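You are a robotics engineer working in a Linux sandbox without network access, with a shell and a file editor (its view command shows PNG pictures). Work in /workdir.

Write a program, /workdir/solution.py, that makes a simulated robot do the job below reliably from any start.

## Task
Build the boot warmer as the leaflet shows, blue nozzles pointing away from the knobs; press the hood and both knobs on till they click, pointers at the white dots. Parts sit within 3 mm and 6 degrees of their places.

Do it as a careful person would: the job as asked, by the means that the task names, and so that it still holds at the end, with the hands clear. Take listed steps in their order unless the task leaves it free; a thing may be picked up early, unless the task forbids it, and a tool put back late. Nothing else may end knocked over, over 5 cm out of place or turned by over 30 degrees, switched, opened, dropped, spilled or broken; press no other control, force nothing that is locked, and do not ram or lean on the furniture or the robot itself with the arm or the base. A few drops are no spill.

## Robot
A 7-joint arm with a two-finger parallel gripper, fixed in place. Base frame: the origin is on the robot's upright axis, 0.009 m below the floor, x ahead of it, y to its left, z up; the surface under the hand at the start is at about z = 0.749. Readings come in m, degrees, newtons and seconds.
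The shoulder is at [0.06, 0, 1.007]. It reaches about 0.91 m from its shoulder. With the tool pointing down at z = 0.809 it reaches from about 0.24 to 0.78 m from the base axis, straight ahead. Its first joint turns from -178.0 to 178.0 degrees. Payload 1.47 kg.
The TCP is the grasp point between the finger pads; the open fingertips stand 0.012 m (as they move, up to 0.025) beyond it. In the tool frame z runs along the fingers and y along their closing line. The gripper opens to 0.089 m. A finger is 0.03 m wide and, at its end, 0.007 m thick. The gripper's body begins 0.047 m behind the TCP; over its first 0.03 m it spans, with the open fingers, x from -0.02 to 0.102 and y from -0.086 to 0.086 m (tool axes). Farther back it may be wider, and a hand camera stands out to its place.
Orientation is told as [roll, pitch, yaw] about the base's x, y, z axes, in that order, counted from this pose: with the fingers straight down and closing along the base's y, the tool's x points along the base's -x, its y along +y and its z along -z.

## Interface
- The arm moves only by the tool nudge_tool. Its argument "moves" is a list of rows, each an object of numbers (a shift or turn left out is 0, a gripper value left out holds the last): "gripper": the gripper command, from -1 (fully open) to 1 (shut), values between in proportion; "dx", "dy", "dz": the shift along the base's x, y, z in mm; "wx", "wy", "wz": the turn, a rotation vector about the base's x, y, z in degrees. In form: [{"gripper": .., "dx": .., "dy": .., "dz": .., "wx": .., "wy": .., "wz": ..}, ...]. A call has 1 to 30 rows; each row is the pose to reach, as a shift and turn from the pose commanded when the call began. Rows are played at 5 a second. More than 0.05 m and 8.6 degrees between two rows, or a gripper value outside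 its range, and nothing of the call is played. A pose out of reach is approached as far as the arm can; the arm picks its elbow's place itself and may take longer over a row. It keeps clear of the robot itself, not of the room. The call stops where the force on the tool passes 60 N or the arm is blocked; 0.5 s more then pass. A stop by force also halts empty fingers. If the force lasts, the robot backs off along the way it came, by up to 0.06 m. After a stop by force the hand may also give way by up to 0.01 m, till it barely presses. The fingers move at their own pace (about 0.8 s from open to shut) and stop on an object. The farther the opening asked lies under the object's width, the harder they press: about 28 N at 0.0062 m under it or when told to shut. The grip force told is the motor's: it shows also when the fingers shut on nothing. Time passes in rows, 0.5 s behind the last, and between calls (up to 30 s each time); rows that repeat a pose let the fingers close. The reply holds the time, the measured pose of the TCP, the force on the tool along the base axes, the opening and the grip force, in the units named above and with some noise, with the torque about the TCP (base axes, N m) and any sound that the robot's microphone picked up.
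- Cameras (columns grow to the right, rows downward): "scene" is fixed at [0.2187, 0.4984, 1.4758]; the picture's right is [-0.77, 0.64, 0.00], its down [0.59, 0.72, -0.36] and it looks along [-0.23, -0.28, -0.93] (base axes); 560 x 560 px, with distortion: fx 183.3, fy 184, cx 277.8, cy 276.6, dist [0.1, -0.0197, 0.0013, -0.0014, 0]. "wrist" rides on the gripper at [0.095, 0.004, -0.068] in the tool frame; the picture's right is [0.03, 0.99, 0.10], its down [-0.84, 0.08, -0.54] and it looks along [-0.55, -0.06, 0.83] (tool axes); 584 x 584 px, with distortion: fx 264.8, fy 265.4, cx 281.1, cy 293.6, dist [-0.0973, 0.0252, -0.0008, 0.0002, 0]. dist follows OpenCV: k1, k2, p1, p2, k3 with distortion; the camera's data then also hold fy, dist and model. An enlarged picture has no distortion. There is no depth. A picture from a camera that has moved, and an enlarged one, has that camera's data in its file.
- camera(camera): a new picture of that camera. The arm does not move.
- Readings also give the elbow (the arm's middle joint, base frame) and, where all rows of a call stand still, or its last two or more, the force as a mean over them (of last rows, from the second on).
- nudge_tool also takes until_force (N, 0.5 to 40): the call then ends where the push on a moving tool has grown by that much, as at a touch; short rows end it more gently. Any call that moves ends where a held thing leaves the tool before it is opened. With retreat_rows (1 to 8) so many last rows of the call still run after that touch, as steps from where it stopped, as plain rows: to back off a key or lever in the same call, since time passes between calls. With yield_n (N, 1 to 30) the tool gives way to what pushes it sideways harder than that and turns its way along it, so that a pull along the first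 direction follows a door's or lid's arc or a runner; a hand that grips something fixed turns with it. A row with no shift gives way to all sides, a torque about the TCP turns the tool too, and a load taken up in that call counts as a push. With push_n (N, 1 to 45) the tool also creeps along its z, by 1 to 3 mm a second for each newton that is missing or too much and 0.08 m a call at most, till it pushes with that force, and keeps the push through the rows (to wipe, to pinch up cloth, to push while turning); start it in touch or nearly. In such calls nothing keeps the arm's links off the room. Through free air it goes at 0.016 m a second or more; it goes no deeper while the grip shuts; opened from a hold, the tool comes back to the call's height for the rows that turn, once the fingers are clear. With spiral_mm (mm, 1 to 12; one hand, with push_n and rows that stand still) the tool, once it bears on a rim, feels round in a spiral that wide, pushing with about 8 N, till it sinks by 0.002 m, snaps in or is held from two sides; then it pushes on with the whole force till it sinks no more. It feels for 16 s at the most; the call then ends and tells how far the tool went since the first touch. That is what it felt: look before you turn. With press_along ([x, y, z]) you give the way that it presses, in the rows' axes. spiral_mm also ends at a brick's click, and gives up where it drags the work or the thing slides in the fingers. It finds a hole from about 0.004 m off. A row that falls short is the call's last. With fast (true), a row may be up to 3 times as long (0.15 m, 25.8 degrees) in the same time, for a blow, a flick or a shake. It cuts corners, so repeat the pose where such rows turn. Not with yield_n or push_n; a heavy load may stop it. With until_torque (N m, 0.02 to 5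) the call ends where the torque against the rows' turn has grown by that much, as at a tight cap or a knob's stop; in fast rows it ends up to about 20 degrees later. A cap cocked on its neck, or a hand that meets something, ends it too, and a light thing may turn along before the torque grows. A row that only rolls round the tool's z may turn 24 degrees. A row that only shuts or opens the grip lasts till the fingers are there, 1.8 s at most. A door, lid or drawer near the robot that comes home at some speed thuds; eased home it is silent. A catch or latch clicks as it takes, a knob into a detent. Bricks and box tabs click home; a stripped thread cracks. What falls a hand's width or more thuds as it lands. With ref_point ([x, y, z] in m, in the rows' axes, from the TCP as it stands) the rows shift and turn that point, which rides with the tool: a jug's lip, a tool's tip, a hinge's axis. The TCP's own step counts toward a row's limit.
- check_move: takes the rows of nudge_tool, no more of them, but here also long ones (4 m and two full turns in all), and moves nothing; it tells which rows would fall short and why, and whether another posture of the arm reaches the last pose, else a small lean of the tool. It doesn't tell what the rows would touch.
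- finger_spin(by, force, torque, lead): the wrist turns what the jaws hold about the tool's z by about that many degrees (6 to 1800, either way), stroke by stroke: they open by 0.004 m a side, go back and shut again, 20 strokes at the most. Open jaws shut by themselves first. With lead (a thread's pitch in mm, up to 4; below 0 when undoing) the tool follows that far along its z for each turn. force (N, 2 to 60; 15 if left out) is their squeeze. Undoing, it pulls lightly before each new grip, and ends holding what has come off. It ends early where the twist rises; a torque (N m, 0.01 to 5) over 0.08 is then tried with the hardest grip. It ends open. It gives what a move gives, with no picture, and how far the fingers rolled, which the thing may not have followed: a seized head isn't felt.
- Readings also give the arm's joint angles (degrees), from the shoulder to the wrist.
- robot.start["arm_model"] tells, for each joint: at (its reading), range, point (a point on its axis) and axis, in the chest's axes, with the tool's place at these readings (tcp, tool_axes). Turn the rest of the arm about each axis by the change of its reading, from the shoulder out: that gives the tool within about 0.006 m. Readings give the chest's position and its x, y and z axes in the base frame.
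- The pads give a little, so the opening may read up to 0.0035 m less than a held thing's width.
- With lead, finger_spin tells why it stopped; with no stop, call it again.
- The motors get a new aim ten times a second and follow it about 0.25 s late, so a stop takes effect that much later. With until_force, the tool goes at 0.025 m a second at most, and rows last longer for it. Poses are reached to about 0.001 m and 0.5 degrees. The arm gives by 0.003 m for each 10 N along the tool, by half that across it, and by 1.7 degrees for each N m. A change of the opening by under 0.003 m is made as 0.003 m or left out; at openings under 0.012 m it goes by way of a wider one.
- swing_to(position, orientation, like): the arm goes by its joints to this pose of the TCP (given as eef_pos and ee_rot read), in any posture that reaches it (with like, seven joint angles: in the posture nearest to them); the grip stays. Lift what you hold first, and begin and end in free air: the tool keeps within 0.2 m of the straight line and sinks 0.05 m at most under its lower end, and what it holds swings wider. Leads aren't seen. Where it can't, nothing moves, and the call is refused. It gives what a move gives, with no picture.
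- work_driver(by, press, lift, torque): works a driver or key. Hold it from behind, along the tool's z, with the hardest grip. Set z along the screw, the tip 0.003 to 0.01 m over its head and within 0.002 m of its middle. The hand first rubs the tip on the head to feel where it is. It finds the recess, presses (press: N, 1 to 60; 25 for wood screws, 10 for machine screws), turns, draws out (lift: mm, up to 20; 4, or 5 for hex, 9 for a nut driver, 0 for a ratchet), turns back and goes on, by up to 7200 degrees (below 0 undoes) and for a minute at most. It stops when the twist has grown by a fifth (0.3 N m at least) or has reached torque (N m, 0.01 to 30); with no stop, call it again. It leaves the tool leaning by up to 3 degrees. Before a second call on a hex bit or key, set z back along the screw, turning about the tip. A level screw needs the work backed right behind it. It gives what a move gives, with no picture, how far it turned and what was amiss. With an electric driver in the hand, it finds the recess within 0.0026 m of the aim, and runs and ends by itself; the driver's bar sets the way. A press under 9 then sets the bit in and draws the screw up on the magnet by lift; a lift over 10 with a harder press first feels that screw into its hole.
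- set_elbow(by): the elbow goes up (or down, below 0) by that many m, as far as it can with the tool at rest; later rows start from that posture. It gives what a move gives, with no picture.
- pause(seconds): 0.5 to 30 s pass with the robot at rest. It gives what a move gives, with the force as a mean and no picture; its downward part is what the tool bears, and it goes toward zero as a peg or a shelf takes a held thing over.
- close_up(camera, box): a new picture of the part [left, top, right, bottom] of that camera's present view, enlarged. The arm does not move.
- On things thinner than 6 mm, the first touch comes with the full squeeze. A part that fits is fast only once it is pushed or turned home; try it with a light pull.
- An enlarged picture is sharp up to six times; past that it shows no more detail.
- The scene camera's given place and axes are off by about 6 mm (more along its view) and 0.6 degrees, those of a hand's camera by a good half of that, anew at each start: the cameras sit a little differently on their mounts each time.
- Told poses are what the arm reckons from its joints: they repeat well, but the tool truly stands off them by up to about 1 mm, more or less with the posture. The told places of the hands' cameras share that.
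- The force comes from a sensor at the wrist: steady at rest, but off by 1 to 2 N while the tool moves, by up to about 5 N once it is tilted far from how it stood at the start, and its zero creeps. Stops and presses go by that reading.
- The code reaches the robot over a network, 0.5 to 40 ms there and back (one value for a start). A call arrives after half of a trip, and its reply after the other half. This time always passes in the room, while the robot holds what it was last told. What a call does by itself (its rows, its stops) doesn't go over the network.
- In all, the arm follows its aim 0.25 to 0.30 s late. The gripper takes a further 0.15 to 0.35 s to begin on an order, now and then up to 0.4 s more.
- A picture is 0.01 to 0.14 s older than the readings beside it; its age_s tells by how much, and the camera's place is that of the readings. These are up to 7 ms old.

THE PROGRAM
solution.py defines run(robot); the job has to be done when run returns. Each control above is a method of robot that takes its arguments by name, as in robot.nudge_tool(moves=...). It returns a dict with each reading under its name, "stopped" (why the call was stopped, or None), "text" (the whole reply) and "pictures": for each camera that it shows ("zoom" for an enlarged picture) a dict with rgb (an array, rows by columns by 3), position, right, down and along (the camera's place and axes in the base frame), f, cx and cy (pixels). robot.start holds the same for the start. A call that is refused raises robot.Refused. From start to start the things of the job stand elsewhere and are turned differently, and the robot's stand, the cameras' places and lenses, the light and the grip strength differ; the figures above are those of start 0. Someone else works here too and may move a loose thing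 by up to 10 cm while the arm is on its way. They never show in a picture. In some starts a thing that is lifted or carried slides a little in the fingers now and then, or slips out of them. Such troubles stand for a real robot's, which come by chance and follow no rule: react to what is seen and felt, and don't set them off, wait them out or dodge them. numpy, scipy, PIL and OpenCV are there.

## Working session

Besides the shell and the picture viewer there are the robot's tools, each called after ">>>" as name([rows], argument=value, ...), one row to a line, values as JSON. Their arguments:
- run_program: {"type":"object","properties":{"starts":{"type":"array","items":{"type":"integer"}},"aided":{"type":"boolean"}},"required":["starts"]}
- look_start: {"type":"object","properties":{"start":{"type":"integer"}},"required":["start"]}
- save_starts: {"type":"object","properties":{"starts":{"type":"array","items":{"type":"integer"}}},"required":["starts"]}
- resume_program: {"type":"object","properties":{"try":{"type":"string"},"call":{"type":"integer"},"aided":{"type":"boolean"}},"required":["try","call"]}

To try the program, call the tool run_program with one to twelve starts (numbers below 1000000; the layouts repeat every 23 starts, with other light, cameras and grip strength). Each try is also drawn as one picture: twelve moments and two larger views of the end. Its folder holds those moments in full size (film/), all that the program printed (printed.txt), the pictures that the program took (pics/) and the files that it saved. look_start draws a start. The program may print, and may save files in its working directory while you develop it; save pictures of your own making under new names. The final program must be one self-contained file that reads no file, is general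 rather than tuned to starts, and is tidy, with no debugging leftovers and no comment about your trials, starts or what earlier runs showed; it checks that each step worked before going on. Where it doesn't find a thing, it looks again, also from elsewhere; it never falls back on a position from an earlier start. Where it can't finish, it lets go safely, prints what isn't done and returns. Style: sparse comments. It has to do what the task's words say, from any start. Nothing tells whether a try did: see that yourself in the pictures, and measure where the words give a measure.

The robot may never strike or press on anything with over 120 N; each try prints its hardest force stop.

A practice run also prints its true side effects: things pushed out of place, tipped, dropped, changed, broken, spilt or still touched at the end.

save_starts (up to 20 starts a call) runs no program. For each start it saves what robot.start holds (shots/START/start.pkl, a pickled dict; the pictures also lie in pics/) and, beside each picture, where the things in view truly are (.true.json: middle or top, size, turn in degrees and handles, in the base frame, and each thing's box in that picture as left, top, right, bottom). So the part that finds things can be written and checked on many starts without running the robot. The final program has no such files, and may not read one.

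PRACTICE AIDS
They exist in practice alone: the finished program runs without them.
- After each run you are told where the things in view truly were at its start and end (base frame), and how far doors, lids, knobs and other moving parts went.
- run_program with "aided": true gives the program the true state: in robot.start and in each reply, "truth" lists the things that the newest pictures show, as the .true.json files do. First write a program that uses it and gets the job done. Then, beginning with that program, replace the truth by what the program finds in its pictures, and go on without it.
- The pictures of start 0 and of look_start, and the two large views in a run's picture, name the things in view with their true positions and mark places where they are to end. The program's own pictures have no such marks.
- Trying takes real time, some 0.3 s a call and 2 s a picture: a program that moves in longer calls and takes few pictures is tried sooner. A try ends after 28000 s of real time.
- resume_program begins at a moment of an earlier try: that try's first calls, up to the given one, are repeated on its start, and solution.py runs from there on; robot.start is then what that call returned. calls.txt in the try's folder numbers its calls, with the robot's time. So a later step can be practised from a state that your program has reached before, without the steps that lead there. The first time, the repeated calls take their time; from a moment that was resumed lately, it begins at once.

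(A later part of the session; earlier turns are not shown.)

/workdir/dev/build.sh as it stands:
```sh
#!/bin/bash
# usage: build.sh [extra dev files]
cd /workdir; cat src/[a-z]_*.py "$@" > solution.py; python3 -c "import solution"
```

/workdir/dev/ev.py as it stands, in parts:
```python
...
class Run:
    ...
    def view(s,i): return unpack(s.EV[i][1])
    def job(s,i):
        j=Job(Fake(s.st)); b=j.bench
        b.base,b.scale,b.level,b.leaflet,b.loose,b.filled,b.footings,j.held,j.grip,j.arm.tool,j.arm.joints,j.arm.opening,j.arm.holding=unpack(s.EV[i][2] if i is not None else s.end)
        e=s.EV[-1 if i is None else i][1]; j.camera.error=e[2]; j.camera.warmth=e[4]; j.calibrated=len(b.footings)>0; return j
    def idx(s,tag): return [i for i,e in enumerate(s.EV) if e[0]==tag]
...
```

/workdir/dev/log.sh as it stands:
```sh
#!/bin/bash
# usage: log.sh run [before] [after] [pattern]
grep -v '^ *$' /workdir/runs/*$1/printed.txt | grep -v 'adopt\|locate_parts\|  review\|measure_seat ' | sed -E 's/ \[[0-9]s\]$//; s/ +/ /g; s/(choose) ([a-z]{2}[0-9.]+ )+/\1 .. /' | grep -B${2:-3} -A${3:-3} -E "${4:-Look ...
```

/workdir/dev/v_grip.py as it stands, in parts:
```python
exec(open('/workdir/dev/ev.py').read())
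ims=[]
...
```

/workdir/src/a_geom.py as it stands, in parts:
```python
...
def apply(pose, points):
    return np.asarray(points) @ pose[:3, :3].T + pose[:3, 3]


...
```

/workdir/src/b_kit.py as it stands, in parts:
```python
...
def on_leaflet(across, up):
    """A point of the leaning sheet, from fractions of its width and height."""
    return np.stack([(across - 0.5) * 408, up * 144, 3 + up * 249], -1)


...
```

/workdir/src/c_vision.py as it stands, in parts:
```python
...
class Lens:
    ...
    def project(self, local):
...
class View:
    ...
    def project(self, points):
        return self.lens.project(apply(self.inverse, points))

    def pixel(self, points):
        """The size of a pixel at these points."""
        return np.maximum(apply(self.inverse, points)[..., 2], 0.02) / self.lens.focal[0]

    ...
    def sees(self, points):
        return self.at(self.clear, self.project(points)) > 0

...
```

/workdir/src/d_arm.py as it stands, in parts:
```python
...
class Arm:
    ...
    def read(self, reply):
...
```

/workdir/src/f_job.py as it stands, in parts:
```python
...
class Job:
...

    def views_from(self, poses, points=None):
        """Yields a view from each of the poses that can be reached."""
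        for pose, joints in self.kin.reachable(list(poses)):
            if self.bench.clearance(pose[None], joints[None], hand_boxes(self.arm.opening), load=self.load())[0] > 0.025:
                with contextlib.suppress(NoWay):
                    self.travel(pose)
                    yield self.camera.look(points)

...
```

View /workdir/runs/021_start80/film.png

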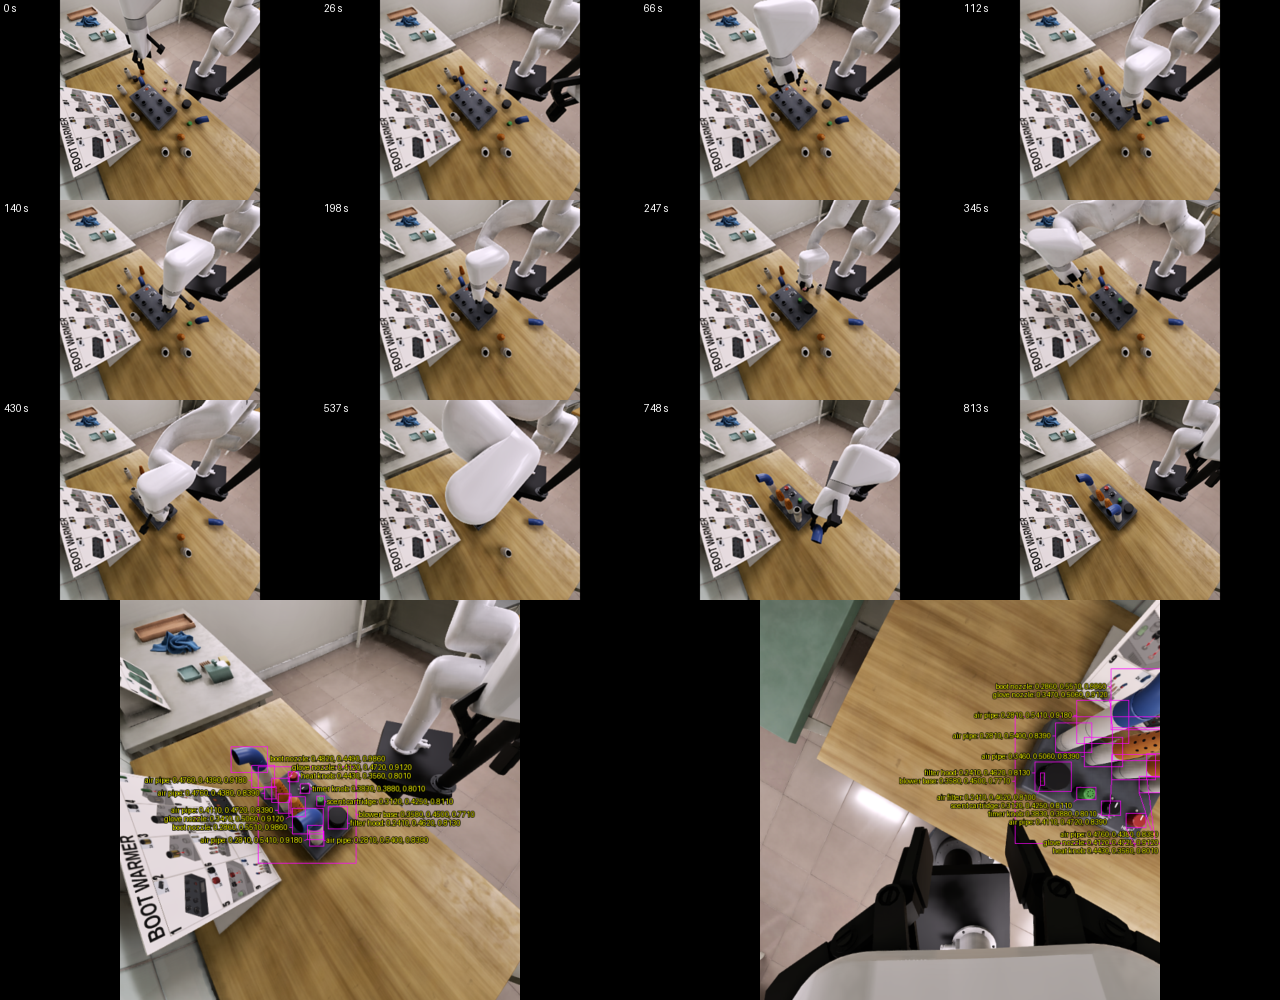

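```bash
cd /workdir && cat > /tmp/a.py <<'E'
exec(open('/workdir/dev/ev.py').read())
import re
done={}
for d in sorted(glob.glob('runs/01[3-9]_start*')):
    n=int(d.split('start')[1]); L=n%23
    if L<12 or L in done: continue
    try: r=Run(d.split('/')[1])
    except Exception as e: continue
    j=r.job(None); lf=j.bench.leaflet
    if lf is None: continue
    W,H=400,280
    u,v=np.meshgrid(np.linspace(0,1,W),np.linspace(1,0,H)); P=apply(lf,on_leaflet(u,v))
    best=np.zeros((H,W)); im=np.zeros((H,W,3),np.uint8)
    for i in r.idx('views_from'):
        V=r.view(i)
        if V.lens.dist is None: continue
        px=V.project(P).astype(np.float32); q=V.sees(P)*V.sees(P).mean()/V.pixel(P).mean()
        w=cv2.remap(V.rgb,px,None,cv2.INTER_CUBIC); m=q>best; im[m]=w[m]; best=np.maximum(best,q)
    cv2.putText(im,f'{n}/{L}',(300,20),0,.6,(255,0,0),2); done[L]=im
print(sorted(done))
ims=[done[k] for k in sorted(done)]; ims+= [np.zeros_like(ims[0])]*(-len(ims)%4)
cv2.imwrite('v/leaflets2.png',np.vstack([np.hstack(ims[i:i+4]) for i in range(0,len(ims),4)])[...,::-1])
E
python3 /tmp/a.py
```

```text
[12, 13, 14, 15, 16, 17, 18, 19, 20, 21, 22]
```

View /workdir/v/leaflets2.png

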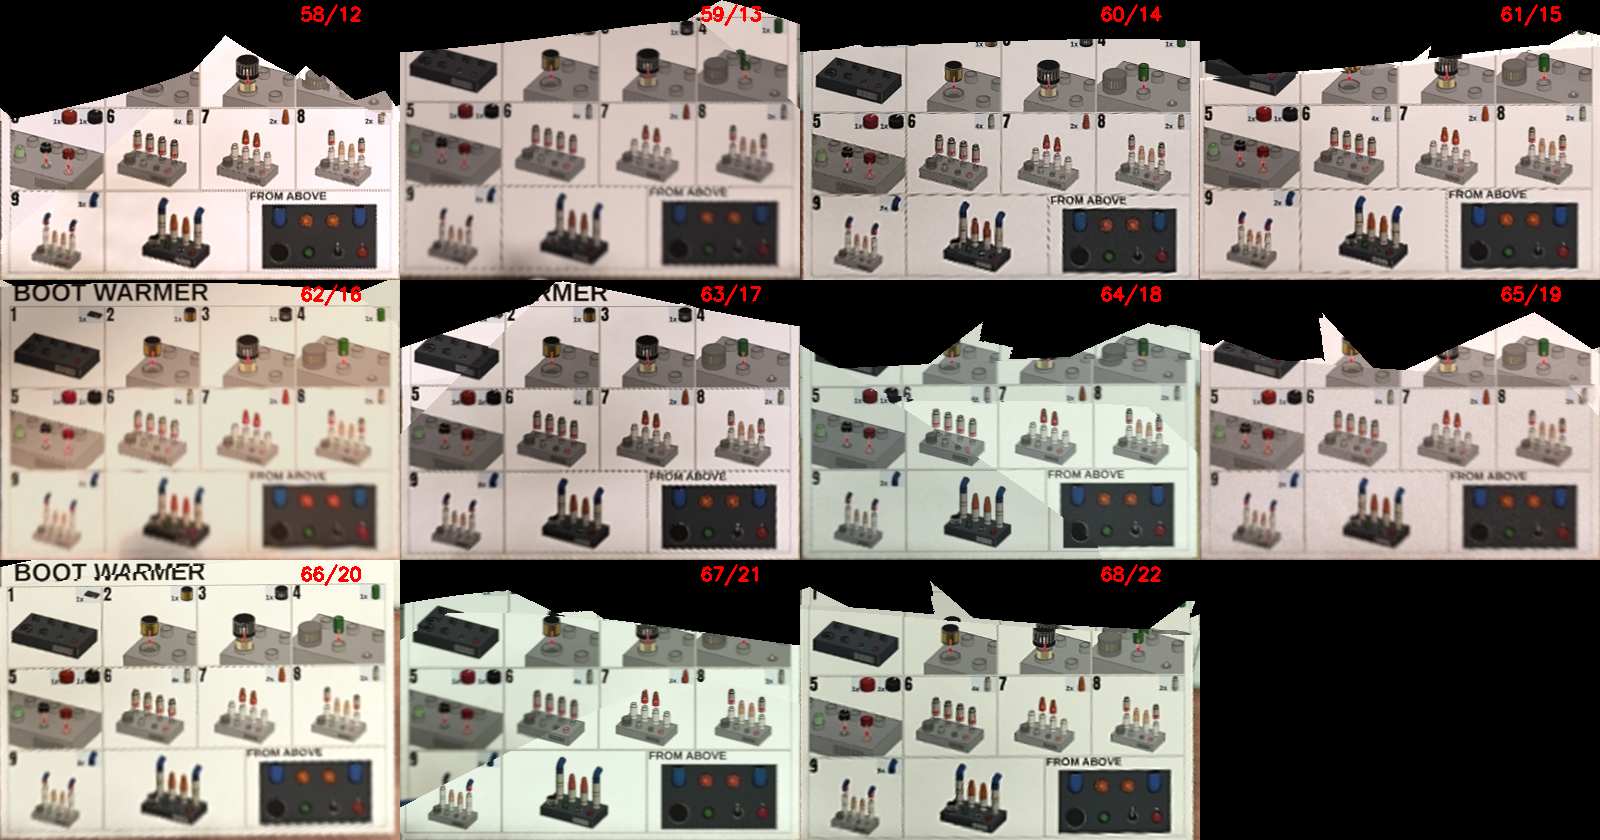

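```bash
cd /workdir && dev/build.sh dev/dbg.py
```

```text
(no output)
```

>>> run_program(starts=[82,83,84,85,86,87,88,89], aided=true)

```text
start 82: the program ran to its end; ended at 2023 s after 1227 calls; force stops 0; side effects: wr glove0 on the floor; picture: runs/022_start82/film.png
truly, at the start (base frame, m): blower base middle [0.435, 0.326, 0.779], turned 111.0 degrees; air pipe middle [0.578, 0.386, 0.789], turned 163.0 degrees; air pipe middle [0.111, 0.607, 0.789], turned -64.0 degrees; air pipe middle [0.551, 0.13, 0.789], turned 89.0 degrees; air pipe middle [0.624, 0.2, 0.789], turned -138.0 degrees; air pipe middle [0.151, 0.513, 0.789], turned -74.0 degrees; air pipe middle [0.644, -0.049, 0.789], turned 52.0 degrees; glove nozzle middle [0.274, 0.566, 0.783], turned 176.0 degrees; boot nozzle middle [0.238, 0.727, 0.779], turned 51.0 degrees; glove nozzle middle [0.732, 0.129, 0.783], turned -161.0 degrees; boot nozzle middle [0.5, -0.01, 0.779], turned 2.0 degrees; air filter middle [0.33, 0.239, 0.761], turned 88.0 degrees; scent cartridge middle [0.177, 0.466, 0.762], turned -120.0 degrees; filter hood middle [0.231, 0.295, 0.764], turned 151.0 degrees; timer knob middle [0.407, 0.036, 0.752], turned -68.0 degrees; heat knob middle [0.375, 0.116, 0.752], turned -54.0 degrees
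truly, at the end (base frame, m): blower base middle [0.351, 0.432, 0.779], turned 107.0 degrees; air pipe middle [0.281, 0.519, 0.844], turned 28.0 degrees; air pipe middle [0.301, 0.453, 0.844], turned 108.0 degrees; air pipe middle [0.341, 0.321, 0.918], turned -14.0 degrees; air pipe middle [0.321, 0.387, 0.844], turned 167.0 degrees; air pipe middle [0.281, 0.519, 0.918], turned 138.0 degrees; air pipe middle [0.341, 0.321, 0.844], turned 167.0 degrees; glove nozzle middle [-0.057, 0.584, 0.019], turned 18.0 degrees; boot nozzle middle [0.559, 0.229, 0.779], turned 75.0 degrees; glove nozzle middle [0.301, 0.453, 0.912], turned -51.0 degrees; boot nozzle middle [0.542, 0.067, 0.761], turned -134.0 degrees; air filter middle [0.42, 0.345, 0.816], turned -53.0 degrees; scent cartridge middle [0.398, 0.417, 0.817], turned -13.0 degrees; filter hood middle [0.42, 0.345, 0.819], turned -88.0 degrees; timer knob middle [0.376, 0.489, 0.808], turned 108.0 degrees; heat knob middle [0.358, 0.55, 0.808], turned 106.0 degrees
                                                                                                                                                                                                                                                                                                                                                                                                                                                                                                                                                                                                                                                                                                                                                                                                                                                                                                                                                                                                                                                                                                                                                                                                                                                                                                                                                                                                                  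                                                                                                                                                                                                                                                                                                                                                                                                                                                                                                                                                                                                                                                                                                
END filled 12 calls 1227 t 2023 cpu 998 | worst [410.89 202.57  32.  ] glove nozzle [69.12  0.18 -0.  ] boot nozzle [ 247.16 -202.57  -32.  ] boot nozzle [ 410.8 | base is not where it was; hand met something at boot nozzle; air pipe had to be pushed into ope; glove nozzle had to be pushed into; found no glove nozzle that can be ; found no glove nozzle that can be ; found no glove nozzle that can be ; found no glove nozzle that can be ; found no glove nozzle t

start 83: the program ran to its end; ended at 902 s after 590 calls; force stops 0; side effects: none; picture: runs/022_start83/film.png
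truly, at the start (base frame, m): blower base middle [0.435, -0.461, 0.785], turned -139.0 degrees; air pipe middle [0.403, -0.226, 0.794], turned 5.0 degrees; air pipe middle [0.182, -0.63, 0.794], turned 162.0 degrees; air pipe middle [0.848, -0.231, 0.794], turned 86.0 degrees; air pipe middle [0.129, -0.454, 0.794], turned -92.0 degrees; air pipe middle [0.658, -0.206, 0.794], turned -162.0 degrees; air pipe middle [0.133, -0.755, 0.794], turned 176.0 degrees; glove nozzle middle [0.46, -0.188, 0.788], turned 18.0 degrees; boot nozzle middle [0.3, -0.605, 0.785], turned 9.0 degrees; glove nozzle middle [0.261, -0.238, 0.788], turned -37.0 degrees; boot nozzle middle [0.573, -0.228, 0.785], turned -53.0 degrees; air filter middle [0.379, -0.28, 0.766], turned -177.0 degrees; scent cartridge middle [0.202, -0.307, 0.767], turned 158.0 degrees; filter hood middle [0.307, -0.341, 0.769], turned 165.0 degrees; timer knob middle [0.084, -0.553, 0.758], turned -150.0 degrees; heat knob middle [0.24, -0.325, 0.758], turned 169.0 degrees
truly, at the end (base frame, m): blower base middle [0.435, -0.461, 0.785], turned -139.0 degrees; air pipe middle [0.539, -0.424, 0.923], turned -139.0 degrees; air pipe middle [0.539, -0.424, 0.849], turned 88.0 degrees; air pipe middle [0.488, -0.47, 0.849], turned -10.0 degrees; air pipe middle [0.385, -0.559, 0.923], turned -81.0 degrees; air pipe middle [0.437, -0.515, 0.849], turned 59.0 degrees; air pipe middle [0.385, -0.559, 0.849], turned -158.0 degrees; glove nozzle middle [0.437, -0.515, 0.917], turned -1.0 degrees; boot nozzle middle [0.392, -0.568, 0.987], turned -139.0 degrees; glove nozzle middle [0.488, -0.47, 0.917], turned 37.0 degrees; boot nozzle middle [0.546, -0.434, 0.987], turned -139.0 degrees; scent cartridge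 middle [0.429, -0.413, 0.822], turned 18.0 degrees; filter hood middle [0.485, -0.363, 0.824], turned -79.0 degrees; timer knob middle [0.373, -0.461, 0.813], turned -140.0 degrees; heat knob middle [0.325, -0.503, 0.813], turned -138.0 degrees
                                                                                                                                                                                                                                                                                                                                                                                                                                                                                                                                                                                                                                                                                                                                                                                                                                                                                                                                                                                                                                                                                                                                                                                                                                                                                                                                                                                                                                                                                                                                                                                                                                                                                                                                                                                                                                                                                                                                                                                                                                                                                                                                                                                                                                          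                                                                                                                                                                                                                                                                       
END filled 15 calls 590 t 902 cpu 107 | worst [1.42 1.12 1.  ]  | arm was stopped

start 84: the program ran to its end; ended at 826 s after 560 calls; force stops 0; side effects: none; picture: runs/022_start84/film.png
truly, at the start (base frame, m): blower base middle [0.466, 0.325, 0.779], turned -57.0 degrees; air pipe middle [0.192, 0.501, 0.789], turned 153.0 degrees; air pipe middle [0.214, 0.728, 0.789], turned 76.0 degrees; air pipe middle [0.357, 0.687, 0.789], turned -42.0 degrees; air pipe middle [0.345, 0.212, 0.789], turned -63.0 degrees; air pipe middle [0.599, 0.03, 0.789], turned -17.0 degrees; air pipe middle [0.384, 0.541, 0.789], turned -148.0 degrees; glove nozzle middle [0.648, -0.001, 0.783], turned 126.0 degrees; boot nozzle middle [0.277, 0.247, 0.779], turned 79.0 degrees; glove nozzle middle [0.68, 0.112, 0.783], turned 53.0 degrees; boot nozzle middle [0.61, 0.168, 0.779], turned 125.0 degrees; air filter middle [0.313, 0.317, 0.759], turned 118.0 degrees; scent cartridge middle [0.221, 0.445, 0.76], turned 100.0 degrees; filter hood middle [0.225, 0.328, 0.762], turned -49.0 degrees; timer knob middle [0.351, 0.128, 0.749], turned 147.0 degrees; heat knob middle [0.468, 0.037, 0.749], turned 167.0 degrees
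truly, at the end (base frame, m): blower base middle [0.466, 0.325, 0.779], turned -57.0 degrees; air pipe middle [0.443, 0.445, 0.93], turned 111.0 degrees; air pipe middle [0.483, 0.381, 0.849], turned 141.0 degrees; air pipe middle [0.442, 0.445, 0.849], turned -69.0 degrees; air pipe middle [0.566, 0.255, 0.93], turned -90.0 degrees; air pipe middle [0.525, 0.319, 0.849], turned -74.0 degrees; air pipe middle [0.565, 0.255, 0.849], turned 155.0 degrees; glove nozzle middle [0.525, 0.319, 0.924], turned -21.0 degrees; boot nozzle middle [0.576, 0.262, 1.0], turned -56.0 degrees; glove nozzle middle [0.484, 0.381, 0.924], turned 48.0 degrees; boot nozzle middle [0.452, 0.452, 1.0], turned -56.0 degrees; air filter middle [0.367, 0.395, 0.819], turned 61.0 degrees; scent cartridge middle [0.412, 0.326, 0.821], turned 58.0 degrees; filter hood middle [0.367, 0.395, 0.822], turned -46.0 degrees; timer knob middle [0.456, 0.258, 0.81], turned -58.0 degrees; heat knob middle [0.495, 0.199, 0.81], turned -57.0 degrees
                                                                                                                                                                                                                                                                                                                                                                                                                                                                                                                                                                                                                                                                                                                                                                                                                                                                                                                                                                                                                                                                                                                                                                                                                                                                                                                                                                                                                         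                                                                                                                                                                                                                                                                                                                                                                                                                                                                                                                                                                                                                                                                                                                                                                                                                                                                                                                                                                                                                                                                                                        
END filled 15 calls 560 t 826 cpu 89 | worst [1.23 1.89 1.  ]  |

start 85: the program ran to its end; ended at 1017 s after 708 calls; force stops 0; side effects: none; picture: runs/022_start85/film.png
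truly, at the start (base frame, m): blower base middle [0.524, -0.033, 0.77], turned -93.0 degrees; air pipe middle [0.423, 0.293, 0.779], turned -161.0 degrees; air pipe middle [0.526, 0.323, 0.779], turned 59.0 degrees; air pipe middle [0.406, 0.193, 0.779], turned -138.0 degrees; air pipe middle [0.681, -0.082, 0.779], turned -6.0 degrees; air pipe middle [0.558, -0.448, 0.779], turned 91.0 degrees; air pipe middle [0.545, 0.202, 0.779], turned 60.0 degrees; glove nozzle middle [0.469, -0.437, 0.773], turned 137.0 degrees; boot nozzle middle [0.757, 0.247, 0.77], turned -152.0 degrees; glove nozzle middle [0.369, -0.193, 0.773], turned -20.0 degrees; boot nozzle middle [0.635, -0.275, 0.77], turned -87.0 degrees; air filter middle [0.324, -0.011, 0.751], turned -149.0 degrees; scent cartridge middle [0.558, -0.22, 0.752], turned 116.0 degrees; filter hood middle [0.489, 0.442, 0.754], turned 158.0 degrees; timer knob middle [0.464, -0.275, 0.743], turned -165.0 degrees; heat knob middle [0.351, -0.11, 0.743], turned 49.0 degrees
truly, at the end (base frame, m): blower base middle [0.524, -0.033, 0.77], turned -93.0 degrees; air pipe middle [0.561, -0.137, 0.907], turned -179.0 degrees; air pipe middle [0.564, -0.07, 0.834], turned 42.0 degrees; air pipe middle [0.57, 0.067, 0.907], turned -110.0 degrees; air pipe middle [0.57, 0.067, 0.834], turned -158.0 degrees; air pipe middle [0.561, -0.137, 0.834], turned 151.0 degrees; air pipe middle [0.567, -0.001, 0.834], turned -63.0 degrees; glove nozzle middle [0.564, -0.07, 0.901], turned -150.0 degrees; boot nozzle middle [0.572, -0.138, 0.97], turned -92.0 degrees; glove nozzle middle [0.567, -0.001, 0.901], turned -38.0 degrees; boot nozzle middle [0.581, 0.067, 0.97], turned -91.0 degrees; air filter middle [0.489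, 0.071, 0.806], turned -91.0 degrees; scent cartridge middle [0.485, -0.005, 0.807], turned 69.0 degrees; filter hood middle [0.488, 0.071, 0.809], turned -174.0 degrees; timer knob middle [0.481, -0.078, 0.798], turned -91.0 degrees; heat knob middle [0.479, -0.141, 0.798], turned -94.0 degrees
                                                                                                                                                                                                                                                                                                                                                                                                                                                                                                                                                                                                                                                                                                                                                                                                                                                                                                                                                                                                                                                                                                                                                                                                                                                                                                                                                                                                                                                                                                                                                                                                                                                                                                                                                                                                                                                                                                                                                                                                                                                                                                                                                                                      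                                                                                                                                                                                                                                                                                                              
END filled 15 calls 708 t 1017 cpu 173 | worst [1.61 0.51 2.  ]  | part slipped out of fingers

start 86: the program ran to its end; ended at 1343 s after 960 calls; force stops 0; side effects: none; picture: runs/022_start86/film.png
truly, at the start (base frame, m): blower base middle [0.365, 0.468, 0.78], turned -39.0 degrees; air pipe middle [0.177, 0.319, 0.79], turned 50.0 degrees; air pipe middle [0.089, 0.548, 0.79], turned -150.0 degrees; air pipe middle [0.123, 0.417, 0.79], turned 10.0 degrees; air pipe middle [0.55, 0.158, 0.79], turned 3.0 degrees; air pipe middle [0.702, 0.345, 0.79], turned 37.0 degrees; air pipe middle [0.741, 0.284, 0.79], turned -72.0 degrees; glove nozzle middle [0.533, 0.088, 0.784], turned -68.0 degrees; boot nozzle middle [0.019, 0.62, 0.78], turned -16.0 degrees; glove nozzle middle [0.237, 0.636, 0.784], turned 32.0 degrees; boot nozzle middle [0.598, 0.292, 0.78], turned 111.0 degrees; air filter middle [0.35, 0.306, 0.76], turned -138.0 degrees; scent cartridge middle [0.524, 0.344, 0.761], turned 161.0 degrees; filter hood middle [0.31, 0.237, 0.763], turned 75.0 degrees; timer knob middle [0.471, 0.276, 0.751], turned 178.0 degrees; heat knob middle [0.4, 0.136, 0.751], turned -125.0 degrees
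truly, at the end (base frame, m): blower base middle [0.365, 0.469, 0.78], turned -39.0 degrees; air pipe middle [0.478, 0.434, 0.927], turned 85.0 degrees; air pipe middle [0.477, 0.434, 0.848], turned -47.0 degrees; air pipe middle [0.308, 0.572, 0.927], turned -14.0 degrees; air pipe middle [0.42, 0.48, 0.848], turned 55.0 degrees; air pipe middle [0.364, 0.525, 0.848], turned 162.0 degrees; air pipe middle [0.308, 0.571, 0.848], turned 27.0 degrees; glove nozzle middle [0.42, 0.481, 0.92], turned 43.0 degrees; boot nozzle middle [0.486, 0.443, 0.995], turned -38.0 degrees; glove nozzle middle [0.364, 0.526, 0.92], turned 144.0 degrees; boot nozzle middle [0.315, 0.581, 0.995], turned -37.0 degrees; air filter middle [0.252, 0.503, 0.819], turned -178.0 degrees; scent cartridge middle [0.315, 0.453, 0.82], turned 122.0 degrees; filter hood middle [0.252, 0.503, 0.822], turned -95.0 degrees; timer knob middle [0.376, 0.403, 0.81], turned -40.0 degrees; heat knob middle [0.429, 0.36, 0.81], turned -37.0 degrees
                                                                                                                                                                                                                                                                                                                                                                                                                                                                                                                                                                                                                                                                                                                                                                                                                                                                                                                                                                                                                                                                                                                                                                                                                                                                                                                                                                                                                           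                                                                                                                                                                                                                                                                                                                                                                                                                                                                                                                                                                                                                                                                                                                                                                                                                                                                                                                                                                                  
END filled 15 calls 960 t 1342 cpu 189 | worst [1.33 1.57 2.  ]  | part slipped out of fingers; part slipped out of fingers; part slipped out of fingers; part slipped out of fingers

start 87: the program ran to its end; ended at 840 s after 553 calls; force stops 0; side effects: none; picture: runs/022_start87/film.png
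truly, at the start (base frame, m): blower base middle [0.672, 0.027, 0.787], turned -85.0 degrees; air pipe middle [0.423, -0.119, 0.797], turned 14.0 degrees; air pipe middle [0.548, 0.285, 0.797], turned -63.0 degrees; air pipe middle [0.432, -0.279, 0.797], turned 45.0 degrees; air pipe middle [0.453, 0.271, 0.797], turned -158.0 degrees; air pipe middle [0.541, -0.309, 0.797], turned -127.0 degrees; air pipe middle [0.676, 0.299, 0.797], turned 53.0 degrees; glove nozzle middle [0.814, 0.292, 0.791], turned -29.0 degrees; boot nozzle middle [0.678, -0.414, 0.787], turned 139.0 degrees; glove nozzle middle [0.862, 0.17, 0.791], turned 11.0 degrees; boot nozzle middle [0.61, -0.306, 0.787], turned 24.0 degrees; air filter middle [0.514, 0.147, 0.767], turned -170.0 degrees; scent cartridge middle [0.692, -0.204, 0.768], turned 114.0 degrees; filter hood middle [0.432, 0.002, 0.77], turned -57.0 degrees; timer knob middle [0.514, -0.219, 0.758], turned -63.0 degrees; heat knob middle [0.507, -0.118, 0.758], turned 135.0 degrees
truly, at the end (base frame, m): blower base middle [0.672, 0.027, 0.787], turned -85.0 degrees; air pipe middle [0.706, 0.142, 0.935], turned -131.0 degrees; air pipe middle [0.719, -0.005, 0.856], turned -147.0 degrees; air pipe middle [0.725, -0.078, 0.935], turned 154.0 degrees; air pipe middle [0.712, 0.068, 0.856], turned -93.0 degrees; air pipe middle [0.706, 0.141, 0.856], turned 58.0 degrees; air pipe middle [0.725, -0.078, 0.856], turned 179.0 degrees; glove nozzle middle [0.712, 0.068, 0.929], turned -99.0 degrees; boot nozzle middle [0.737, -0.076, 1.004], turned -85.0 degrees; glove nozzle middle [0.719, -0.005, 0.929], turned 121.0 degrees; boot nozzle middle [0.718, 0.143, 1.004], turned -85.0 degrees; air filter middle [0.618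, 0.134, 0.826], turned 105.0 degrees; scent cartridge middle [0.626, 0.053, 0.828], turned 30.0 degrees; filter hood middle [0.618, 0.134, 0.829], turned -7.0 degrees; timer knob middle [0.632, -0.027, 0.818], turned -85.0 degrees; heat knob middle [0.638, -0.095, 0.818], turned -85.0 degrees
                                                                                                                                                                                                                                                                                                                                                                                                                                                                                                                                                                                                                                                                                                                                                                                                                                                                                                                                                                                                                                                                                                                                                                                                                                                                                                                                                                                                                                                                                                                                                                                                                                                                                                                                                                                                                                                                                                                                                                                                                                                                                                                                                                                         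                                                                                                                                                                                                                                                                                                                                        
END filled 15 calls 553 t 840 cpu 85 | worst [2.37 1.01 0.  ]  |

start 88: the program ran to its end; ended at 789 s after 532 calls; force stops 0; side effects: none; picture: runs/022_start88/film.png
truly, at the start (base frame, m): blower base middle [0.51, 0.328, 0.774], turned -29.0 degrees; air pipe middle [0.754, 0.027, 0.784], turned 177.0 degrees; air pipe middle [0.581, 0.078, 0.784], turned 104.0 degrees; air pipe middle [0.298, 0.51, 0.784], turned 0.0 degrees; air pipe middle [0.568, 0.486, 0.784], turned -75.0 degrees; air pipe middle [0.262, 0.592, 0.784], turned -57.0 degrees; air pipe middle [0.396, 0.558, 0.784], turned 179.0 degrees; glove nozzle middle [0.394, 0.209, 0.778], turned 45.0 degrees; boot nozzle middle [0.664, -0.015, 0.774], turned -22.0 degrees; glove nozzle middle [0.757, 0.196, 0.778], turned -112.0 degrees; boot nozzle middle [0.218, 0.46, 0.774], turned -93.0 degrees; air filter middle [0.372, 0.142, 0.754], turned 147.0 degrees; scent cartridge middle [0.305, 0.642, 0.755], turned -158.0 degrees; filter hood middle [0.227, 0.351, 0.757], turned -166.0 degrees; timer knob middle [0.507, 0.148, 0.745], turned -39.0 degrees; heat knob middle [0.535, 0.004, 0.745], turned 41.0 degrees
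truly, at the end (base frame, m): blower base middle [0.51, 0.328, 0.774], turned -29.0 degrees; air pipe middle [0.563, 0.349, 0.842], turned 163.0 degrees; air pipe middle [0.436, 0.421, 0.92], turned -135.0 degrees; air pipe middle [0.627, 0.312, 0.92], turned -14.0 degrees; air pipe middle [0.627, 0.313, 0.842], turned -44.0 degrees; air pipe middle [0.436, 0.42, 0.842], turned -26.0 degrees; air pipe middle [0.5, 0.385, 0.842], turned 164.0 degrees; glove nozzle middle [0.5, 0.385, 0.914], turned -149.0 degrees; boot nozzle middle [0.633, 0.322, 0.988], turned -29.0 degrees; glove nozzle middle [0.563, 0.348, 0.914], turned 143.0 degrees; boot nozzle middle [0.441, 0.431, 0.988], turned -28.0 degrees; air filter middle [0.393, 0.344, 0.812], turned 178.0 degrees; scent cartridge middle [0.463, 0.304, 0.815], turned 172.0 degrees; filter hood middle [0.393, 0.344, 0.816], turned 30.0 degrees; timer knob middle [0.532, 0.266, 0.804], turned -30.0 degrees; heat knob middle [0.591, 0.232, 0.804], turned -27.0 degrees
                                                                                                                                                                                                                                                                                                                                                                                                                                                                                                                                                                                                                                                                                                                                                                                                                                                                                                                                                                                                                                                                                                                                                                                                                                                                                                                                                                                                                     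                                                                                                                                                                                                                                                                                                                                                                                                                                                                                                                                                                                                                                                                                                                                                                                                                                                                                                                                                                                                                                                                                                            
END filled 15 calls 532 t 789 cpu 86 | worst [1.66 1.57 2.  ]  |

start 89: the program ran to its end; ended at 943 s after 652 calls; force stops 0; side effects: none; picture: runs/022_start89/film.png
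truly, at the start (base frame, m): blower base middle [0.494, 0.01, 0.782], turned -84.0 degrees; air pipe middle [0.321, 0.067, 0.791], turned 85.0 degrees; air pipe middle [0.435, 0.344, 0.791], turned 153.0 degrees; air pipe middle [0.66, 0.34, 0.791], turned 1.0 degrees; air pipe middle [0.585, -0.223, 0.791], turned -148.0 degrees; air pipe middle [0.641, -0.055, 0.791], turned 6.0 degrees; air pipe middle [0.711, -0.326, 0.791], turned 60.0 degrees; glove nozzle middle [0.505, 0.315, 0.785], turned -33.0 degrees; boot nozzle middle [0.575, 0.35, 0.782], turned 139.0 degrees; glove nozzle middle [0.474, 0.459, 0.785], turned 120.0 degrees; boot nozzle middle [0.374, -0.277, 0.782], turned 78.0 degrees; air filter middle [0.344, -0.115, 0.763], turned 142.0 degrees; scent cartridge middle [0.288, 0.215, 0.764], turned -144.0 degrees; filter hood middle [0.722, 0.202, 0.766], turned -50.0 degrees; timer knob middle [0.275, -0.102, 0.754], turned -151.0 degrees; heat knob middle [0.316, -0.224, 0.754], turned -29.0 degrees
truly, at the end (base frame, m): blower base middle [0.494, 0.01, 0.782], turned -84.0 degrees; air pipe middle [0.525, 0.119, 0.922], turned 106.0 degrees; air pipe middle [0.547, -0.09, 0.922], turned 83.0 degrees; air pipe middle [0.54, -0.02, 0.847], turned -6.0 degrees; air pipe middle [0.533, 0.05, 0.847], turned 127.0 degrees; air pipe middle [0.525, 0.119, 0.847], turned -48.0 degrees; air pipe middle [0.547, -0.09, 0.847], turned 21.0 degrees; glove nozzle middle [0.533, 0.05, 0.916], turned -117.0 degrees; boot nozzle middle [0.558, -0.089, 0.987], turned -84.0 degrees; glove nozzle middle [0.54, -0.021, 0.916], turned 142.0 degrees; boot nozzle middle [0.536, 0.122, 0.987], turned -79.0 degrees; scent cartridge middle [0.45, 0.034, 0.82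], turned -4.0 degrees; filter hood middle [0.442, 0.11, 0.822], turned -119.0 degrees; timer knob middle [0.458, -0.042, 0.811], turned -83.0 degrees; heat knob middle [0.465, -0.106, 0.811], turned -84.0 degrees
                                                                                                                                                                                                                                                                                                                                                                                                                                                                                                                                                                                                                                                                                                                                                                                                                                                                                                                                                                                                                                                                                                                                                                                                                                                                                                                                                                                                                                                                                                                                                                                                                                                                                                                                                                                                                                                                                                                                                                                                                                                                                                                                                                                                                                                                          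                                                                                                                                                                                            
END filled 15 calls 652 t 943 cpu 118 | worst [1.39 1.19 5.  ] boot nozzle [ 1.39 -0.31  5.  ] | part slipped out of fingers
```

```bash
cd /workdir; dev/log.sh 022_start82 200 0 'found no' | grep -v 'measure_grip\|inspect\|  press \|^ press \|measure_seated' | head -75 | cut -c1-150
```

```text
Looking again: the base is not where it was.
 let_go #85 None
 choose .. miss ['boot nozzle'] next 
 choose miss ['boot nozzle', 'boot nozzle'] next 
 confirm #120 boot nozzle False False
 choose bo~0.78 miss ['boot nozzle'] next 
 confirm #135 boot nozzle True at [442.47 -4.64 760.83] tilt 95 m0.77
 next_part #135 == air filter r0.46 b0 tilt -0 t192
 insert #156 True foot [ 0.57 -0.24 0.25] click False q[ 15. 19. 22. 115. -9. 47. -97.]
 next_part #159 == filter hood r0.34 b60 tilt -0 t224
 insert #180 True foot [0.01 0.01 1.49] click False q[ 46. 19. -10. 116. 4. 45. 89.]
 #197 t279 {} p[479. 302.8 863.8] F[-3.3 -3.5 17.7] o0.0 heard: snap
 press_home #199 True click True
 next_part #200 == scent cartridge r0.48 b76 tilt -0 t282
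 insert #238 True foot [ 0.04 -0.18 0.51] click False q[ 39. 22. 5. 110. -2. 47. -4.]
 next_part #241 == timer knob r0.34 b6 tilt -0 t331
 insert #263 True foot [-0.34 -0.45 2.2 ] click False q[ 45. 30. 6. 100. -4. 50. 94.]
 #289 t393 {} p[429.8 445.1 841.1] F[-1.1 -2.6 35.6] o0.0 heard: snap
 press_home #291 True click True
 next_part #292 == heat knob r0.34 b20 tilt -0 t396
 insert #337 True foot [ 0.04 -0.17 2.7 ] click False q[ 54. 36. 2. 89. -1. 55. 112.]
 #364 t475 {} p[409.1 505.8 841.2] F[-1.6 -2.5 36.7] o0.0 heard: snap
 press_home #366 True click True
 next_part #367 == air pipe r0.65 b37 tilt -0 t478
 insert #390 True foot [ 0.21 -0.06 0.48] click False q[ 74. 22. -15. 108. 8. 51. 6.]
 next_part #393 == air pipe r0.61 b85 tilt -0 t514
 insert #415 True foot [-0.04 -0.65 -0.02] click False q[ 39. 14. 16. 118. -5. 48. -81.]
 next_part #418 == air pipe r0.60 b19 tilt -0 t556
 insert #440 True foot [ 0.77 -0.25 0.7 ] click False q[ 20. 9. 28. 126. -6. 46. -28.]
 next_part #443 == air pipe r0.59 b-5 tilt -0 t596
 insert #463 True foot [ 0.04 -0.63 0.26] click False q[ 17. 3. 23. 133. -2. 44. 81.]
 next_part #466 == glove nozzle r0.68 b11 tilt -0 t634
 insert #483 True foot [ 0.66 0.2 -0.09] click False q[ 29. 11. 27. 115. -7. 56. -20.]
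 next_part #486 == glove nozzle r0.61 b69 tilt -0 t669
 insert #507 True foot [-0.2 -0.09 0.15] click False q[ 56. 3. -9. 124. 1. 52. -34.]
 next_part #510 == air pipe r0.52 b80 tilt -0 t708
 insert #532 True foot [ 0.65 -0.26 -0.62] click False q[ 86. 18. -30. 102. 10. 62. 109.]
 next_part #535 == air pipe r0.51 b15 tilt -0 t748
 insert #558 True foot [ 0.09 -0.49 0.3 ] click False q[ 20. -4. 18. 127. 2. 57. -86.]
 next_part #561 == boot nozzle r0.38 b-1 tilt -60 t792
 put_down #581 at [510.35 -0.14 787.11] tilt 0
 next_part #581 == boot nozzle r0.74 b76 tilt -20 t834
 #583 t841 {} p[262.7 696.6 925.3] F[-0.1 -0.5 0. ] o48.5 heard: thud, thud, thud
 #588 t850 {'until_force': 8} p[255.7 711.4 786.8] F[ 0.3 -0.5 1.1] o48.5 stopped in row 13: touch
Looking again: the hand met something at the boot nozzle.
 let_go #589 None
 choose .. miss ['air pipe', 'air pipe', 'glove nozzle', 'glove nozzle', 'boot nozzle'] next 
 choose miss ['air pipe', 'air pipe'] next 
 confirm #684 air pipe False False
 choose pi~0.75 miss ['air pipe'] next air pi0.39 air pi0.38 air pi0.34
 confirm #699 air pipe True at [262.67 332.94 762.72] tilt 90 m0.81
 choose miss ['air pipe', 'air pipe'] next 
 confirm #699 air pipe False False
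 choose miss ['air pipe', 'air pipe'] next air pi0.39 air pi0.38 air pi0.34
 confirm #699 air pipe False False
 choose pi~0.88 miss ['air pipe'] next 
 confirm #714 air pipe True at [289.83 462.74 851.36] tilt 20 m0.78
 choose miss ['glove nozzle', 'glove nozzle'] next 
 confirm #714 glove nozzle False False
 choose gl~0.42 miss ['glove nozzle'] next 
 confirm #729 glove nozzle False False
 choose miss ['glove nozzle', 'glove nozzle'] next 
 confirm #729 glove nozzle False False
 choose miss ['glove nozzle', 'glove nozzle'] next 
 confirm #729 glove nozzle False False
 choose miss ['glove nozzle', 'glove nozzle'] next glove 0.37
 confirm #729 glove nozzle False False
 choose miss ['glove nozzle', 'glove nozzle'] next 
 confirm #729 glove nozzle False False
 choose gl~0.42 miss ['glove nozzle'] next 
 confirm #744 glove nozzle False False
 choose miss ['glove nozzle', 'glove nozzle'] next 
 confirm #744 glove nozzle False False
 choose miss ['glove nozzle', 'glove nozzle'] next 
 confirm #744 glove nozzle False False
```

```bash
cd /workdir && dev/log.sh 022_start83 4 6; echo ------; grep -v '^ *$' runs/022_start89/printed.txt | sed -E 's/ +/ /g' | grep -A30 '== boot' | cut -c1-190
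```

```text
 measure_grip #256 [-2.45 0.42 -0.09 0.33 -4.18 1.01] m0.59
 measure_grip #263 [-1.81 -0.07 5.49 -0.05 1.72 -0.09] m0.56
 measure_grip #271 [-1.09 0.04 -0.31 0.02 -1.68 0.12] m0.57
 #272 t383 {'until_force': 8} p[ 395.8 -552.1 921.2] F[-0.2 -0.1 1.7] o36.7 stopped in row 4: touch
Looking again: the arm was stopped.
 measure_grip #273 [-2.83 -0.51 2.84 -0.21 2.19 -0.79] m0.62
 let_go #281 None
 choose .. miss [] next 
 next_part #311 == air pipe r0.76 b-85 tilt -20 t432
 inspect #316 [-0.27 -0.08 0.18 0.11 0.15 -0.06] m0.86
 measure_grip #326 [ 0.55 -0.24 -0.35 -0.04 -0.08 -0.06] m0.80
------
 next_part #537 == boot nozzle r0.63 b35 tilt 20 t775 [1s]
 inspect #542 [ 1.01 0.35 0.22 -0.14 -0. -0.98] m0.93 [0s]
 measure_grip #553 [-0.36 0.33 -0.26 0.51 -0.25 0.22] m0.84 [0s]
 measure_seat #553 (105, 42, 206.0) [ 0.26 -0.6 0.61 -0.03 0.09 -0.33] m0.65 [1s]
 insert #559 True foot [-0.11 -0.02 -0.02] click False q[-10. 22. 2. 84. -6. 94. -12.] [0s]
 measure_seated #562 boot nozzle [ 0.28 0.02 -0.28] tilt 0.3 m0.90 [0s]
 next_part #562 == boot nozzle r0.43 b-41 tilt 10 t818 [1s]
 inspect #567 [ 0.37 -0.3 0.27 -0.05 0. -0.88] m0.91 [0s]
 measure_grip #578 [-0.05 0.2 -0.9 -0.01 -1.2 0.1 ] m0.58 [1s]
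 measure_seat #578 (-105, 42, 206.0) [-1.43 -0.15 0.56 -0.02 -0.02 0.03] m0.66 [2s]
 insert #580 True foot [-0.67 -0.18 0.17] click False q[ -6. 10. 21. 102. -2. 78. 10.] [0s]
 measure_seated #583 boot nozzle [ 0.23 -0.09 0.66] tilt 0.4 m0.65 [0s]
 let_go #583 None [0s]
 adopt_base #618 True base [494.96 10.29 744.97] yaw -84.0 s 0.9947 err [ 1.21 0.9 -5.84 -0.12 0.01 -0.41] n7 [8s]
 review #648 bo!0.83/6 bo0.79/1 bo0.83/-1 gl0.71/-0 gl0.64/-0 ti0.67/-1 he!0.68/-5 he0.92/-1 sc0.58/0 fi0.68/0 [1s]
 choose miss [] next 
 locate_parts #648 loose 0 filled 15 [0s]
 let_go #648 None [0s]
END filled 15 calls 652 t 943 cpu 118 | worst [1.39 1.19 5. ] boot nozzle [ 1.39 -0.31 5. ] | part slipped out of fingers
```

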